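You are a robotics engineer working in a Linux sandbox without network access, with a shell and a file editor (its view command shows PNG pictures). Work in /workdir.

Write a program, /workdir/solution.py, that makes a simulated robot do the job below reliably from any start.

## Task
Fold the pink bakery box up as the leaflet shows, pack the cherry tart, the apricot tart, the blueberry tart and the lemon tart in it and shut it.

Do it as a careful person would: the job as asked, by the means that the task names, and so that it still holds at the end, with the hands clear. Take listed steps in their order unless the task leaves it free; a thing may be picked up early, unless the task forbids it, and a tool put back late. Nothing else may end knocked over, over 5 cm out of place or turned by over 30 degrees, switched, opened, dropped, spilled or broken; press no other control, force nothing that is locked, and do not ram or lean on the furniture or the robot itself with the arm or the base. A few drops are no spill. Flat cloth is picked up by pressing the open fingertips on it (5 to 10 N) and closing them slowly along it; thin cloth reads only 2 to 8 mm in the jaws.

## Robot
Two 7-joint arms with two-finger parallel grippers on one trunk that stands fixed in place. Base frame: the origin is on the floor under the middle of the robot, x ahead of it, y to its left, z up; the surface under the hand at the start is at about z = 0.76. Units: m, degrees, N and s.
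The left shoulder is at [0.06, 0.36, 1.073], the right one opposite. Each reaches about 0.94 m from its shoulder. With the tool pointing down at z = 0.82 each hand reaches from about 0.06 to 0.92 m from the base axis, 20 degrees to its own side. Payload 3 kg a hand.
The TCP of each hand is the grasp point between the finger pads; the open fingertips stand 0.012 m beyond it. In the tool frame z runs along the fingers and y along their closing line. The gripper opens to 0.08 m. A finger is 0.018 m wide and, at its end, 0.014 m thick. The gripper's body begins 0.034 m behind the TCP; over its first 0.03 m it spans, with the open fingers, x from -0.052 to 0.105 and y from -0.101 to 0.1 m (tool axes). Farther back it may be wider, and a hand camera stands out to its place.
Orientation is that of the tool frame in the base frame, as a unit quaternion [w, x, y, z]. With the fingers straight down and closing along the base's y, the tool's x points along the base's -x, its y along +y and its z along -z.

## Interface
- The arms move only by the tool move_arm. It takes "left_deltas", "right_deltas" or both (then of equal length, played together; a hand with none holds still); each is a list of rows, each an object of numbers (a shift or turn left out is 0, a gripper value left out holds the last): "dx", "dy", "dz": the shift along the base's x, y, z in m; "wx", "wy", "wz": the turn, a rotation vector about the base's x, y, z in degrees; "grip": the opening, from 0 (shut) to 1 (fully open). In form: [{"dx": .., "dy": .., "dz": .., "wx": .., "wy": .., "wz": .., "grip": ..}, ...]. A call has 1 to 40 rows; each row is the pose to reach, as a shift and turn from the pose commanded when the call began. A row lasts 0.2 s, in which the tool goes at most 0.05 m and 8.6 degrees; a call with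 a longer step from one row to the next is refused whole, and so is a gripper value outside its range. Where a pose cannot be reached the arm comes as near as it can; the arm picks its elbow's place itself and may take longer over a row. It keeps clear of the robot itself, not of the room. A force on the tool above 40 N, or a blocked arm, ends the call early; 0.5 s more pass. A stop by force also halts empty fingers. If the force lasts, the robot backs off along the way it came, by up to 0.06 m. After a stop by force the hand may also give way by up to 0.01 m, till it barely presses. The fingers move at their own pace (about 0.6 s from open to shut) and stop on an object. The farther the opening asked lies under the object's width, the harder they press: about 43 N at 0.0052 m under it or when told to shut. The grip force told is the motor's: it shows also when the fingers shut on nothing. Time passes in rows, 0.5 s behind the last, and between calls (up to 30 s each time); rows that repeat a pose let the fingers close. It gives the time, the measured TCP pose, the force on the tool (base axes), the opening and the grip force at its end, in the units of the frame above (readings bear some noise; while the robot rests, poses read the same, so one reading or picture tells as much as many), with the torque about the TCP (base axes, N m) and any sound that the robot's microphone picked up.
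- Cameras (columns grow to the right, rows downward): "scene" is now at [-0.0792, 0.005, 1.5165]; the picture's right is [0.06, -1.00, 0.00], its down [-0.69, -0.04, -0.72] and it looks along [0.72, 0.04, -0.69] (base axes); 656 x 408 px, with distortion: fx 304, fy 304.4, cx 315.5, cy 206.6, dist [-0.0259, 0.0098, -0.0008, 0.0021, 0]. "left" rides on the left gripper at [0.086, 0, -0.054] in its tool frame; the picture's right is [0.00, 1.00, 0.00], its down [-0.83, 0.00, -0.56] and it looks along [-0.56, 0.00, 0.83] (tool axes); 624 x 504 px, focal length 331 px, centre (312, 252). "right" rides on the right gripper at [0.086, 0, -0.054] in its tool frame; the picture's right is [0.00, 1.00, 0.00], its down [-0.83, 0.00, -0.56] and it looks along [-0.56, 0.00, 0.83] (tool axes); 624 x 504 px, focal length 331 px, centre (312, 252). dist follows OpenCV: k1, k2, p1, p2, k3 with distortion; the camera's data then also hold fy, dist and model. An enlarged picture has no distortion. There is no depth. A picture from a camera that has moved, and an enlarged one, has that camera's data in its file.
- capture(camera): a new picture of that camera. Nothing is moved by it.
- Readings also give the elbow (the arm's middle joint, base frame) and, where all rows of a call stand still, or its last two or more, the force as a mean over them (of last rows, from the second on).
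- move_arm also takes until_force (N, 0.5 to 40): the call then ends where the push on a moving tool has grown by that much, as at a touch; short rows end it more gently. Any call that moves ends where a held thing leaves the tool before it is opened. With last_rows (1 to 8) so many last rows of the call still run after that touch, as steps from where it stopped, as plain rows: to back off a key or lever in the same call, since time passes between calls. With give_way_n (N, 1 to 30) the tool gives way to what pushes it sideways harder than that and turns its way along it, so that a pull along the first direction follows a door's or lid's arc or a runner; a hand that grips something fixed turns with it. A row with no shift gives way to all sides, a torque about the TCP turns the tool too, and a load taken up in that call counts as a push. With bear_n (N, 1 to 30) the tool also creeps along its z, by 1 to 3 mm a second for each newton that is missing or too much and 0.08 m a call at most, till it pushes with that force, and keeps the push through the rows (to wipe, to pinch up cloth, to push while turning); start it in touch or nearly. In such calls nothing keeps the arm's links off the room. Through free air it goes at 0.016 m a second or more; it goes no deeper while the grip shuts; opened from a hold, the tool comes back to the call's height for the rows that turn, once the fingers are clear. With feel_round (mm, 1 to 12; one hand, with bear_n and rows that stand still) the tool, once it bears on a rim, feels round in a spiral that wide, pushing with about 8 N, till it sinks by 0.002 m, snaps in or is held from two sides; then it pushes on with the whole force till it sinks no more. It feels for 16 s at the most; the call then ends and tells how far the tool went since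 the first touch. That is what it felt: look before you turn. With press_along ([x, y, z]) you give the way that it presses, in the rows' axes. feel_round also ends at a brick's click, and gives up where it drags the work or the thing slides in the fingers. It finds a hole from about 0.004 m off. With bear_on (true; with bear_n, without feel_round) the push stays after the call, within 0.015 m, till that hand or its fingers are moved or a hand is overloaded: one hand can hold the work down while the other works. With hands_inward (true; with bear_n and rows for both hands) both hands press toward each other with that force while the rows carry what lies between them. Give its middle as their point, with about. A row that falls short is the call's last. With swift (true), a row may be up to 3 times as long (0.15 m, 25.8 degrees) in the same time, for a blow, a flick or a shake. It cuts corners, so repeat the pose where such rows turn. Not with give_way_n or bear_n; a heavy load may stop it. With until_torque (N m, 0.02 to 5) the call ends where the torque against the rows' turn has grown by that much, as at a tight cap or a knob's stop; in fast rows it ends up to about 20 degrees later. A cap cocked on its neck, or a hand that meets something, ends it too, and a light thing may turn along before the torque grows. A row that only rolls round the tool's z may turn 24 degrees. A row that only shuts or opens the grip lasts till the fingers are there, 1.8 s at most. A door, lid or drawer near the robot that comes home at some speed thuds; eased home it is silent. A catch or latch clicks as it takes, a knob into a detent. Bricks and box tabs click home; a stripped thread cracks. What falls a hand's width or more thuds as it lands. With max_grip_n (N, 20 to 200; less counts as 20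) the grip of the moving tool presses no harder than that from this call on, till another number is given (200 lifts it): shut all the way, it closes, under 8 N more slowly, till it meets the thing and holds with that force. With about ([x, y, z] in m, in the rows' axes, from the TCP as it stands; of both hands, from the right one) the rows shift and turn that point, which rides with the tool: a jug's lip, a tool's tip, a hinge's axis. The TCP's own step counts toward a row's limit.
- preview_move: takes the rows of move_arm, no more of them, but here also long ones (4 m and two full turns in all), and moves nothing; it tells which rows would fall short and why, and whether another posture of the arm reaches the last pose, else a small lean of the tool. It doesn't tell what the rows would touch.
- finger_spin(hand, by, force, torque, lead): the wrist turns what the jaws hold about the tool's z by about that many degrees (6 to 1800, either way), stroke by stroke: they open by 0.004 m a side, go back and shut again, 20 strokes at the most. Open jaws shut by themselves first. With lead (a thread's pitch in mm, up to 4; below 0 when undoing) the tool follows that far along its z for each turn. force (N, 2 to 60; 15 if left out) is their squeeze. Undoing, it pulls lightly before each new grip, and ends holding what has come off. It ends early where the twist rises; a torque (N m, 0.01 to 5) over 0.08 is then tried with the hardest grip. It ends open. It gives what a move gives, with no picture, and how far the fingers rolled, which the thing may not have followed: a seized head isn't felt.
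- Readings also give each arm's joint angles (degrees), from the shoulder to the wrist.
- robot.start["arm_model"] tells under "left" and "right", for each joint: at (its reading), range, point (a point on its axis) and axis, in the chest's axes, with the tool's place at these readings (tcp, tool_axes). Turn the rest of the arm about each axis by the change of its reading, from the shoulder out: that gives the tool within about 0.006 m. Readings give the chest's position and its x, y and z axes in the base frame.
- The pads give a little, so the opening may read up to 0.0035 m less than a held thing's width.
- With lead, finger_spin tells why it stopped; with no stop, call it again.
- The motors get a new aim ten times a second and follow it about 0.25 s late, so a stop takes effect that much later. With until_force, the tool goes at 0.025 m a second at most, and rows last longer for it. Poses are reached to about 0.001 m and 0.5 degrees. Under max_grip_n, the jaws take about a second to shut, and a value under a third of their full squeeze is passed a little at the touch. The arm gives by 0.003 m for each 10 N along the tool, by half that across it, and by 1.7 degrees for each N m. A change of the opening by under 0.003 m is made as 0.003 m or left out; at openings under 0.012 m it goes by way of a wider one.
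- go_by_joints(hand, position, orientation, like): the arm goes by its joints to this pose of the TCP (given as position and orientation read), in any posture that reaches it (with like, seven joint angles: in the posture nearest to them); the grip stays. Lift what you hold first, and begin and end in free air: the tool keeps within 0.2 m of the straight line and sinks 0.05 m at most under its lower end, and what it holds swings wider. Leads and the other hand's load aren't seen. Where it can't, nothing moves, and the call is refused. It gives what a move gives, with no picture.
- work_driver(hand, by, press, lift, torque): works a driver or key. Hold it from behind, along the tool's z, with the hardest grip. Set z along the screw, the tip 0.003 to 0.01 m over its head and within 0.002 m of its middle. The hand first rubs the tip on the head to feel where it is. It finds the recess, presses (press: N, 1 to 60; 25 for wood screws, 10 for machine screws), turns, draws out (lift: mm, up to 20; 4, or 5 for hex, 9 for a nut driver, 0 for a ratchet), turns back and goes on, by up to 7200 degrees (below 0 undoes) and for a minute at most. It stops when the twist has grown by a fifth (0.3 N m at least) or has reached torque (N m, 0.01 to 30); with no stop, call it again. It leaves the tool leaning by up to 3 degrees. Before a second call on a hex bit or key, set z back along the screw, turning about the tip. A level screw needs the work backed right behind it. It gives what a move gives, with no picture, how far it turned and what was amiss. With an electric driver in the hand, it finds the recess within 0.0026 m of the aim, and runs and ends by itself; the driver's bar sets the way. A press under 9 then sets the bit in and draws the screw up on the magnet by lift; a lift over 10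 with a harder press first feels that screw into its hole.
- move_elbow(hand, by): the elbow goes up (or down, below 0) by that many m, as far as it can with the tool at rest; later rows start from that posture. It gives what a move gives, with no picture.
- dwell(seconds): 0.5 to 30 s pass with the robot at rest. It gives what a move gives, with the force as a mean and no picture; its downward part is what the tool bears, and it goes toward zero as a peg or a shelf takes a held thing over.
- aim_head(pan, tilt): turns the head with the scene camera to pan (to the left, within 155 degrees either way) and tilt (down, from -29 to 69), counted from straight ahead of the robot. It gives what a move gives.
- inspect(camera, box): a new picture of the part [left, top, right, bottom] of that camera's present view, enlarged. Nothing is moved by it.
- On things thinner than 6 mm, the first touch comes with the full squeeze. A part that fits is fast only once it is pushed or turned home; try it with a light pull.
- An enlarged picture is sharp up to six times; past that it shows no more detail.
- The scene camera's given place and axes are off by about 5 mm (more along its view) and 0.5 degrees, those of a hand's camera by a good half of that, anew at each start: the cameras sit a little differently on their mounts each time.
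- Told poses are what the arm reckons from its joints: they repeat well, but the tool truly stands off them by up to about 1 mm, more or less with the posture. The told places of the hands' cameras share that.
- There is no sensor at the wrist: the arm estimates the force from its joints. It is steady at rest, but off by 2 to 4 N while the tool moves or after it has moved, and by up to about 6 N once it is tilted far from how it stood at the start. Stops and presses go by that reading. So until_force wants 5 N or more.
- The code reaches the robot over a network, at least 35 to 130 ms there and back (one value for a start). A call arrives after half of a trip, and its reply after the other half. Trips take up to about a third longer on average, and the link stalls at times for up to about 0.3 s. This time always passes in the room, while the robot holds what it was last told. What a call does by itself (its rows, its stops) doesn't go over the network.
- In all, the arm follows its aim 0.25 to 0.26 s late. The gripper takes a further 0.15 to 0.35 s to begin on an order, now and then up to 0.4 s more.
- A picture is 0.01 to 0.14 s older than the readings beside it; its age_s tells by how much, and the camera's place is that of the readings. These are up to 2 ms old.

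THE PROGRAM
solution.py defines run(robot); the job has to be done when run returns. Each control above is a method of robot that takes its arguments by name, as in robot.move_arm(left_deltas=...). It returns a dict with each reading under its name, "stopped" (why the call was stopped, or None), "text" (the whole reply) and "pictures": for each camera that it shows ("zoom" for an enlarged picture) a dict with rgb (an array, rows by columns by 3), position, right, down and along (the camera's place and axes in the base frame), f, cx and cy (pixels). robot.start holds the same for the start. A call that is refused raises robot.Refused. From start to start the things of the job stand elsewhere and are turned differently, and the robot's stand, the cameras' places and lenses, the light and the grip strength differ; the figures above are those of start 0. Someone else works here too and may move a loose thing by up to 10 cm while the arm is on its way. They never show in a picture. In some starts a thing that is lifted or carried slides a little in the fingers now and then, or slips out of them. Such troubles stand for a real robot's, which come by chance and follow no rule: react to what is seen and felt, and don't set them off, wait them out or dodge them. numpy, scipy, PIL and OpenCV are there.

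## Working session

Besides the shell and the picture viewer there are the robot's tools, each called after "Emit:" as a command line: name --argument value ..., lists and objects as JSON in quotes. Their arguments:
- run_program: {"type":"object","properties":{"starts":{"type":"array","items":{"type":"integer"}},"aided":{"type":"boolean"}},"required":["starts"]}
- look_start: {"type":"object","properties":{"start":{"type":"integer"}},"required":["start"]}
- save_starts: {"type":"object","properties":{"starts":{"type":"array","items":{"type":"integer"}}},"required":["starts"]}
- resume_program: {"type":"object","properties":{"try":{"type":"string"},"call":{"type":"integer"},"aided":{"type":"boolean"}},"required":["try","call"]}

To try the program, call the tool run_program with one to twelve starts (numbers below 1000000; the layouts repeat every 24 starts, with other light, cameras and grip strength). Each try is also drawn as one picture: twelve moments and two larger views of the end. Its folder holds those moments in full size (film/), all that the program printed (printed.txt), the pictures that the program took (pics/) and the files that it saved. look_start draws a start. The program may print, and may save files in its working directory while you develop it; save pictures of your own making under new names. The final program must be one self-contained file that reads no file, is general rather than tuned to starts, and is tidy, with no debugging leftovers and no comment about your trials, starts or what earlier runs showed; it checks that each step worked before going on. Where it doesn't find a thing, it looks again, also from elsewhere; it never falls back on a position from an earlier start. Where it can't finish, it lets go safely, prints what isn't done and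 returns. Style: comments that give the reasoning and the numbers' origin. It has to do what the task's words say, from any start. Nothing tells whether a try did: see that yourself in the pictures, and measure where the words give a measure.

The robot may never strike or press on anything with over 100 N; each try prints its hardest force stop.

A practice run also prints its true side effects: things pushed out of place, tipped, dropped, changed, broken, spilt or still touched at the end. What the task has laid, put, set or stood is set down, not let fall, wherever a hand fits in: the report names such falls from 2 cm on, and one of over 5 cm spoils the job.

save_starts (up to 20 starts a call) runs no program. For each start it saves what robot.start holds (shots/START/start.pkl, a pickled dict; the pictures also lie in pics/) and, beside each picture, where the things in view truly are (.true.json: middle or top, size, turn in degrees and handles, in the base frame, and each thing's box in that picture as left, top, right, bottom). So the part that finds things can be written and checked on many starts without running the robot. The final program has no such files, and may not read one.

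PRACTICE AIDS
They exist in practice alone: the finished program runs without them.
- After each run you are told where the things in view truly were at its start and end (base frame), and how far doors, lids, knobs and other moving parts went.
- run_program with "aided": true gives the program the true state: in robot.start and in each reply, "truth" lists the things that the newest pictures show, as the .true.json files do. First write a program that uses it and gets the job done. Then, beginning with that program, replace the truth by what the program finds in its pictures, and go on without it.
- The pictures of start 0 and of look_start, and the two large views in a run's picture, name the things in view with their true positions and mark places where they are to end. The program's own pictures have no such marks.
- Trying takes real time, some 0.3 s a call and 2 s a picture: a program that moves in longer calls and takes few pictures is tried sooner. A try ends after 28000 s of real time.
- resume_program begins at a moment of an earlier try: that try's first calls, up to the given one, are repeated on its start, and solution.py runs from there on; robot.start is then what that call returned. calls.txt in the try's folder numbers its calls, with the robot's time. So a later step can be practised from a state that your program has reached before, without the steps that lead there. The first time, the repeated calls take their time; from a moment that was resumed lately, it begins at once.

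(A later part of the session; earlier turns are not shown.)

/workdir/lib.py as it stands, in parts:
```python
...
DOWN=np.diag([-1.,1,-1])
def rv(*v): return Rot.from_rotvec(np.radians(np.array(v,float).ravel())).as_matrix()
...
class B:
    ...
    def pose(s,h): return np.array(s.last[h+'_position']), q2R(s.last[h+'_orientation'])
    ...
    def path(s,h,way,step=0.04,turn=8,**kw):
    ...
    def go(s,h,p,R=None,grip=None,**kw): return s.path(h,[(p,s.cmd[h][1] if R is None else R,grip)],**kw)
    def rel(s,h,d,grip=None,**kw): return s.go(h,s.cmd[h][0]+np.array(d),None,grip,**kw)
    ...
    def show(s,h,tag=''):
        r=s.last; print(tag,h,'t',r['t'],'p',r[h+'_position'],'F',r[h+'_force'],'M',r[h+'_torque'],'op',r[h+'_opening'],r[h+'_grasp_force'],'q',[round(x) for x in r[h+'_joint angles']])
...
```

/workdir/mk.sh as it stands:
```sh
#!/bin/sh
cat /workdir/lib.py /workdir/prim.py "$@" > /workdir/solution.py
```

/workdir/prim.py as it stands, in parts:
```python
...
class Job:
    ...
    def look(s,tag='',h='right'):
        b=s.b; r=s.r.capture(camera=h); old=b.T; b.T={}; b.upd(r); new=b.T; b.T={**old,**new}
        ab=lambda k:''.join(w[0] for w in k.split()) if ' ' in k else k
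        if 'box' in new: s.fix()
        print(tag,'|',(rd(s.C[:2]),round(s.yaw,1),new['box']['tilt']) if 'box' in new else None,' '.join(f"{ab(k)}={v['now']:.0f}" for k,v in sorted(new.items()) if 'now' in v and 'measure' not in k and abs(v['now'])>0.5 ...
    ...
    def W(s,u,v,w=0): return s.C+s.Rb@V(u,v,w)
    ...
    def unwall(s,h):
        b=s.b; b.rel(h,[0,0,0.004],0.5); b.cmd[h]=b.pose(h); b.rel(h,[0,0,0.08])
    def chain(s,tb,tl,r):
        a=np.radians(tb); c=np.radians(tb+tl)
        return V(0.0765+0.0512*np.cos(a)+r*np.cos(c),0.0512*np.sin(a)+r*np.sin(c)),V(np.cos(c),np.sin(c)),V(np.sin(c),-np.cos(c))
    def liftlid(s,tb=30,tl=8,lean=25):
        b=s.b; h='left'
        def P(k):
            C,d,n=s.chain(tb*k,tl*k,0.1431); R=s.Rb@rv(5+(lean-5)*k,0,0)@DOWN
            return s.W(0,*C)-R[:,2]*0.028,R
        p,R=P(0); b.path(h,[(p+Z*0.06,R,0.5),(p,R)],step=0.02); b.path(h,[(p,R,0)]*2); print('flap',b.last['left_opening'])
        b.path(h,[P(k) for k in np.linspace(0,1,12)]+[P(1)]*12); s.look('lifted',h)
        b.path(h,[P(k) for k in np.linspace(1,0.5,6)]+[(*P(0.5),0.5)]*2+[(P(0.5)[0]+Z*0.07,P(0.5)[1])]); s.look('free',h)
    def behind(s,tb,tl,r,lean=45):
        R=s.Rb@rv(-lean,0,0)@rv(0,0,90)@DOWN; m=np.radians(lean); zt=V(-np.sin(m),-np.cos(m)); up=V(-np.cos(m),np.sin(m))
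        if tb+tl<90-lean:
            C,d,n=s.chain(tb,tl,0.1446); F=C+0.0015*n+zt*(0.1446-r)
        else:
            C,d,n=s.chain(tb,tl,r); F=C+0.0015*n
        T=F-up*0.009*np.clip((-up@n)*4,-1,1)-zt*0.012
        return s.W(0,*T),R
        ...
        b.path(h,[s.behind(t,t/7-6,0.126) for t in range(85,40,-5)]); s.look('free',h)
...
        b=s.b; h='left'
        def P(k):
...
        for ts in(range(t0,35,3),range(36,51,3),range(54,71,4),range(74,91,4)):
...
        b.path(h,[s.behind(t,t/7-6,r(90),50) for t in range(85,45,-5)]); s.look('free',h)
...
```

Emit:
resume_program --try "033_start0" --call 246 --aided true

```text
start 0: the program ran to its end; ended at 472 s after 60 calls; force stops 0; side effects: bakery box left side is still touched; picture: runs/035_start0/film.png
truly, at the start (base frame, m): pink bakery box middle [0.686, -0.222, 0.761], turned 2.0 degrees; cherry tart middle [0.727, 0.36, 0.774], turned -85.0 degrees; pink bakery box inside top [0.686, -0.22, 0.763], turned 2.0 degrees; apricot tart middle [0.734, 0.272, 0.774], turned -62.0 degrees; blueberry tart middle [0.655, 0.354, 0.774], turned -39.0 degrees; lemon tart middle [0.662, 0.267, 0.774], turned -16.0 degrees; measure button middle [0.657, 0.497, 0.789], slid to -0.0 (shut 0.0, open 0.003); tin tart tray middle [0.695, 0.313, 0.766], turned -85.0 degrees; laser measure middle [0.675, 0.5, 0.773], turned 8.0 degrees; pink bakery box left back ear middle [0.566, -0.124, 0.761], turned to 0.0 degrees (shut 90.0, open 0.0); pink bakery box left side middle [0.569, -0.226, 0.761], turned to -0.0 degrees (shut 90.0, open 0.0); pink bakery box left lid wing middle [0.573, -0.023, 0.761], turned to 0.0 degrees (shut 90.0, open 0.0); pink bakery box back wall middle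 [0.683, -0.12, 0.761], turned to -0.0 degrees (shut 90.0, open 0.0); pink bakery box lid middle [0.679, -0.023, 0.761], turned to 0.0 degrees (shut 90.0, open 0.0); pink bakery box left front ear middle [0.573, -0.329, 0.761], turned to -0.0 degrees (shut 90.0, open 0.0); pink bakery box lid flap middle [0.676, 0.07, 0.761], turned to 0.0 degrees (shut 90.0, open 0.0)
truly, at the end (base frame, m): pink bakery box middle [0.657, -0.249, 0.762], turned 1.0 degrees; pink bakery box inside top [0.657, -0.247, 0.763], turned 1.0 degrees; pink bakery box left side middle [0.565, -0.251, 0.787], turned to 89.8 degrees (shut 90.0, open 0.0); pink bakery box inner wall middle [0.658, -0.319, 0.789], turned to 99.2 degrees (shut 90.0, open 0.0); pink bakery box front wall middle [0.658, -0.326, 0.787], turned to 89.5 degrees (shut 90.0, open 0.0); pink bakery box wall top middle [0.658, -0.323, 0.813], turned to 79.9 degrees (shut 90.0, open 0.0); pink bakery box lid flap middle [0.652, 0.013, 0.805], turned to 101.8 degrees (shut 90.0, open 0.0); pink bakery box left back ear middle [0.592, -0.171, 0.787], turned to 76.9 degrees (shut 90.0, open 0.0); pink bakery box lid middle [0.653, -0.051, 0.775], turned to 4.5 degrees (shut 90.0, open 0.0); pink bakery box right lid wing middle [0.737, -0.049, 0.794], turned to 99.4 degrees (shut 90.0, open 0.0); pink bakery box left lid wing middle [0.568, -0.052, 0.795], turned to 93.9 degrees (shut 90.0, open 0.0); pink bakery box right front ear middle [0.721, -0.321, 0.788], turned to 89.6 degrees (shut 90.0, open 0.0); pink bakery box back wall middle [0.655, -0.147, 0.763], turned to 3.6 degrees (shut 90.0, open 0.0); pink bakery box right back ear middle [0.72, -0.168, 0.788], turned to 76.8 degrees (shut 90.0, open 0.0); pink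 bakery box right side middle [0.749, -0.247, 0.787], turned to 88.7 degrees (shut 90.0, open 0.0); bakery box leaflet middle [1.03, -0.007, 0.893], turned -95.0 degrees
truly, parts that move: measure button slides from 0 (shut) to 3 (open) mm: -0 at the start, -0 to -0 on the way, -0 at the end; pink bakery box left back ear turns from 90 (shut) to 0 (open) degrees: 0 at the start, 0 to 78.8 on the way, 76.9 at the end; pink bakery box left side turns from 90 (shut) to 0 (open) degrees: -0 at the start, -0 to 90.6 on the way, 89.8 at the end; pink bakery box left lid wing turns from 90 (shut) to 0 (open) degrees: 0 at the start, 0 to 97.6 on the way, 93.9 at the end; pink bakery box back wall turns from 90 (shut) to 0 (open) degrees: -0 at the start, -0 to 20.8 on the way, 3.6 at the end; pink bakery box lid turns from 90 (shut) to 0 (open) degrees: 0 at the start, -0.2 to 18.9 on the way, 4.5 at the end; pink bakery box left front ear turns from 90 (shut) to 0 (open) degrees: -0 at the start, -0 to 89.6 on the way, 89.6 at the end; pink bakery box lid flap turns from 90 (shut) to 0 (open) degrees: 0 at the start, 0 to 172 on the way, 101.8 at the end
 1.1] t 421.7
wall 0.0029
 | ([0.655, -0.248], 1.0, 0) fw=90 iw=99 lbe=77 ls=91 lf=32 rlw=99 rs=89 wt=80 F [-5.0, 2.3, 19.0] [0.0, 0.2, 1.5] t 427.6
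top | ([0.656, -0.249], 1.0, 0) fw=90 iw=99 lbe=77 llw=98 ls=90 lf=172 rlw=99 wt=80 F [-2.5, 0.2, 17.1] [2.2, 3.1, 4.1] t 440.3
back | ([0.656, -0.249], 1.0, 0) fw=90 iw=99 lbe=77 llw=98 ls=90 lf=102 rlw=99 wt=80 F [-3.2, 1.0, 18.2] [0.6, -1.5, 1.8] t 442.8
free | ([0.656, -0.249], 1.0, 0) fw=90 iw=99 lbe=77 llw=98 ls=90 lf=102 rlw=99 wt=80 F [-3.2, 1.5, 17.4] [0.0, 0.2, 0.5] t 444.2
 left t 449.8 p [0.5678, -0.0353, 0.7913] F [-0.2, -1.2, 0.9] M [-0.15, -0.32, -0.06] op 0.0029 42.8 q [29, 39, 8, 110, 43, 26, 87]
   >> ['left hand out of reach, approached as far as the arm can: row 12 (row 12: the arm would meet the other arm; short by 0.003 m and 1.0 degrees)']
lifted | ([0.658, -0.248], 1.0, 3) bw=20 fw=90 iw=100 lbe=78 llw=93 ls=88 lid=19 lf=102 rlw=99 wt=79 F [-3.2, -1.8, 16.9] [0.7, 8.3, -0.2] t 452.9
 left t 452.9 p [0.5698, -0.0812, 0.8712] F [0.7, 8.3, -0.2] M [0.18, -0.26, -0.12] op 0.0029 43.3 q [77, 56, -48, 80, 29, 74, 120]
   >> ['left hand out of reach, approached as far as the arm can: row 1 (row 1: the arm would meet the other arm; short by 0.006 m and 1.0 degrees)']
free | ([0.658, -0.248], 1.0, 3) bw=21 fw=90 iw=100 lbe=79 llw=93 ls=88 lid=18 lf=102 rlw=99 wt=79 F [-3.2, -2.1, 17.0] [1.8, 7.3, -0.3] t 453.8
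under | ([0.658, -0.251], 1.0, 0) fw=90 iw=99 lbe=77 llw=94 ls=90 lf=143 rlw=99 wt=80 F [-1.2, -3.5, 16.5] [-1.2, 0.9, 1.1] t 458.0
up | ([0.658, -0.25], 1.0, 0) bw=4 fw=90 iw=99 lbe=77 llw=94 ls=90 lid=4 lf=102 rlw=99 wt=80 F [-1.5, -3.1, 19.5] [-1.4, -0.4, 0.1] t 460.0
up | ([0.657, -0.25], 1.0, 0) fw=90 iw=99 lbe=77 llw=94 ls=90 lid=4 lf=102 rfe=90 rlw=99 wt=80 F [-0.3, -3.0, 17.5] [-0.2, -0.2, 0.1] t 461.8
up | ([0.657, -0.25], 1.0, 0) bw=4 fw=90 iw=99 lbe=77 llw=94 ls=90 lid=4 rbe=77 rfe=90 wt=80 F [-0.1, -2.4, 17.9] [-0.1, -0.5, 0.1] t 463.6
up | ([0.657, -0.25], 1.0, 0) bw=4 fw=90 iw=99 lbe=77 llw=94 ls=90 lid=4 rbe=77 rs=89 wt=80 F [0.3, -2.1, 15.3] [-0.7, -1.1, 0.1] t 465.4
top | ([0.657, -0.249], 1.0, 0) bw=4 fw=90 iw=99 lbe=77 llw=94 ls=90 lid=4 rbe=77 rs=89 wt=80 F [0.4, -1.9, 15.1] [-1.1, 0.2, 0.5] t 469.1
 left t 469.1 p [0.6545, -0.1871, 0.9397] F [-1.1, 0.2, 0.5] M [0.05, -0.25, -0.22] op 0.0562 0.0 q [53, 48, -22, 79, 84, 50, 76]
free | ([0.657, -0.249], 1.0, 0) fw=90 iw=99 lbe=77 llw=94 ls=90 lid=4 lf=102 rfe=90 rlw=99 wt=80 F [-0.3, -1.7, 18.4] [-0.5, -1.6, 0.3] t 471.5
```

```bash
cd /workdir && grep " 444\." runs/035_start0/calls.txt; python3 - <<'E'
s=open('/workdir/prim.py').read()
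i=s.rindex("    def liftlid(s,tb=38")
s=s[:i]+'''    def liftlid(s,tb=42,tl=5):
        b=s.b; h='left'
        def P(k):
            C,d,n=s.chain(tb*k,tl*k,0.102+0.001*k); R=s.Rb@rv(-15+23*k,0,0)@rv(0,5,0)@rv(0,0,-90)@DOWN
            return s.W(-0.083,*(C-n*0.035)),R
        p,R=P(0); b.path(h,[(p+Z*0.07,R,0.5),(p,R)],step=0.02); b.path(h,[(p,R,0)]*2,max_grip_n=20); b.show('left')
        b.path(h,[P(k) for k in np.linspace(0,1,14)]+[P(1)]*20); s.look('lifted',h); b.show('left')
        b.path(h,[P(k) for k in np.linspace(1,0.4,6)]+[(*P(0.4),0.4)]*2+[(P(0.4)[0]+Z*0.07,P(0.4)[1])],max_grip_n=200); s.look('free',h)
    def backup(s,t0=11):
        b=s.b; h='left'; r=lambda t:np.interp(t,[t0,90],[0.120,0.130]); p,R=s.behind(t0,0,r(t0),50); o=s.Rb[:,1]*0.045
        b.path(h,[(p+o+Z*0.10,R,0.7),(p+o,R),(p,R)],step=0.02); s.look('under',h)
        for ts in(range(t0,35,3),range(36,51,3),range(54,71,4),range(74,91,4)):
            b.path(h,[s.behind(t,t/8,r(t),50) for t in ts]); s.look('up',h)
        b.path(h,[s.behind(90,18,r(90),50)]*15); s.look('top',h); b.show('left')
        b.path(h,[s.behind(t,t/7-6,r(90),50) for t in range(85,45,-5)]); s.look('free',h)
    def gripside(s,v,lean,N,h='right',sg=-1,az=180):
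        b=s.b; R=s.Rb@rv(0,0,az)@rv(-lean,0,0)@rv(0,0,-90)@DOWN; p=s.W(sg*0.0915,v,0.042)
        b.path(h,[(p+Z*0.06,R,0.4)]); b.cmd[h]=b.pose(h); b.go(h,p,R,step=0.02); b.path(h,[(p,R,0)]*2); print('wall',b.last[h+'_opening'])
        b.rel(h,[0,0,-0.001],bear_n=N,bear_on=True,press_along=[0,0,-1])
'''
open('/workdir/prim.py','w').write(s)
E
cat > ex/e24.py <<'E'
def run(robot):
    j=Job(robot); b=j.b; j.look(); W=j.W
    j.unwall('right'); j.look(); j.gripside(-0.038,30,24); j.look()
    j.liftlid(); j.backup()
E
./mk.sh ex/e24.py
```

```text
285 444.2 s move_arm
286 444.4 s capture
```

```bash
cd /workdir && ls && cat mk.sh pr.sh
```

```text
ex
feas.py
kin.py
lib.py
lib0.py
mk.sh
mont.py
pics
pr.sh
prim.py
runs
shots
solution.py
start0
t.py
vis.py
#!/bin/sh
cat /workdir/lib.py /workdir/prim.py "$@" > /workdir/solution.py
#!/bin/sh
d=$(ls -d /workdir/runs/* | tail -1); echo $d; grep -v '^truly' $d/printed.txt | head -${1:-200}
```

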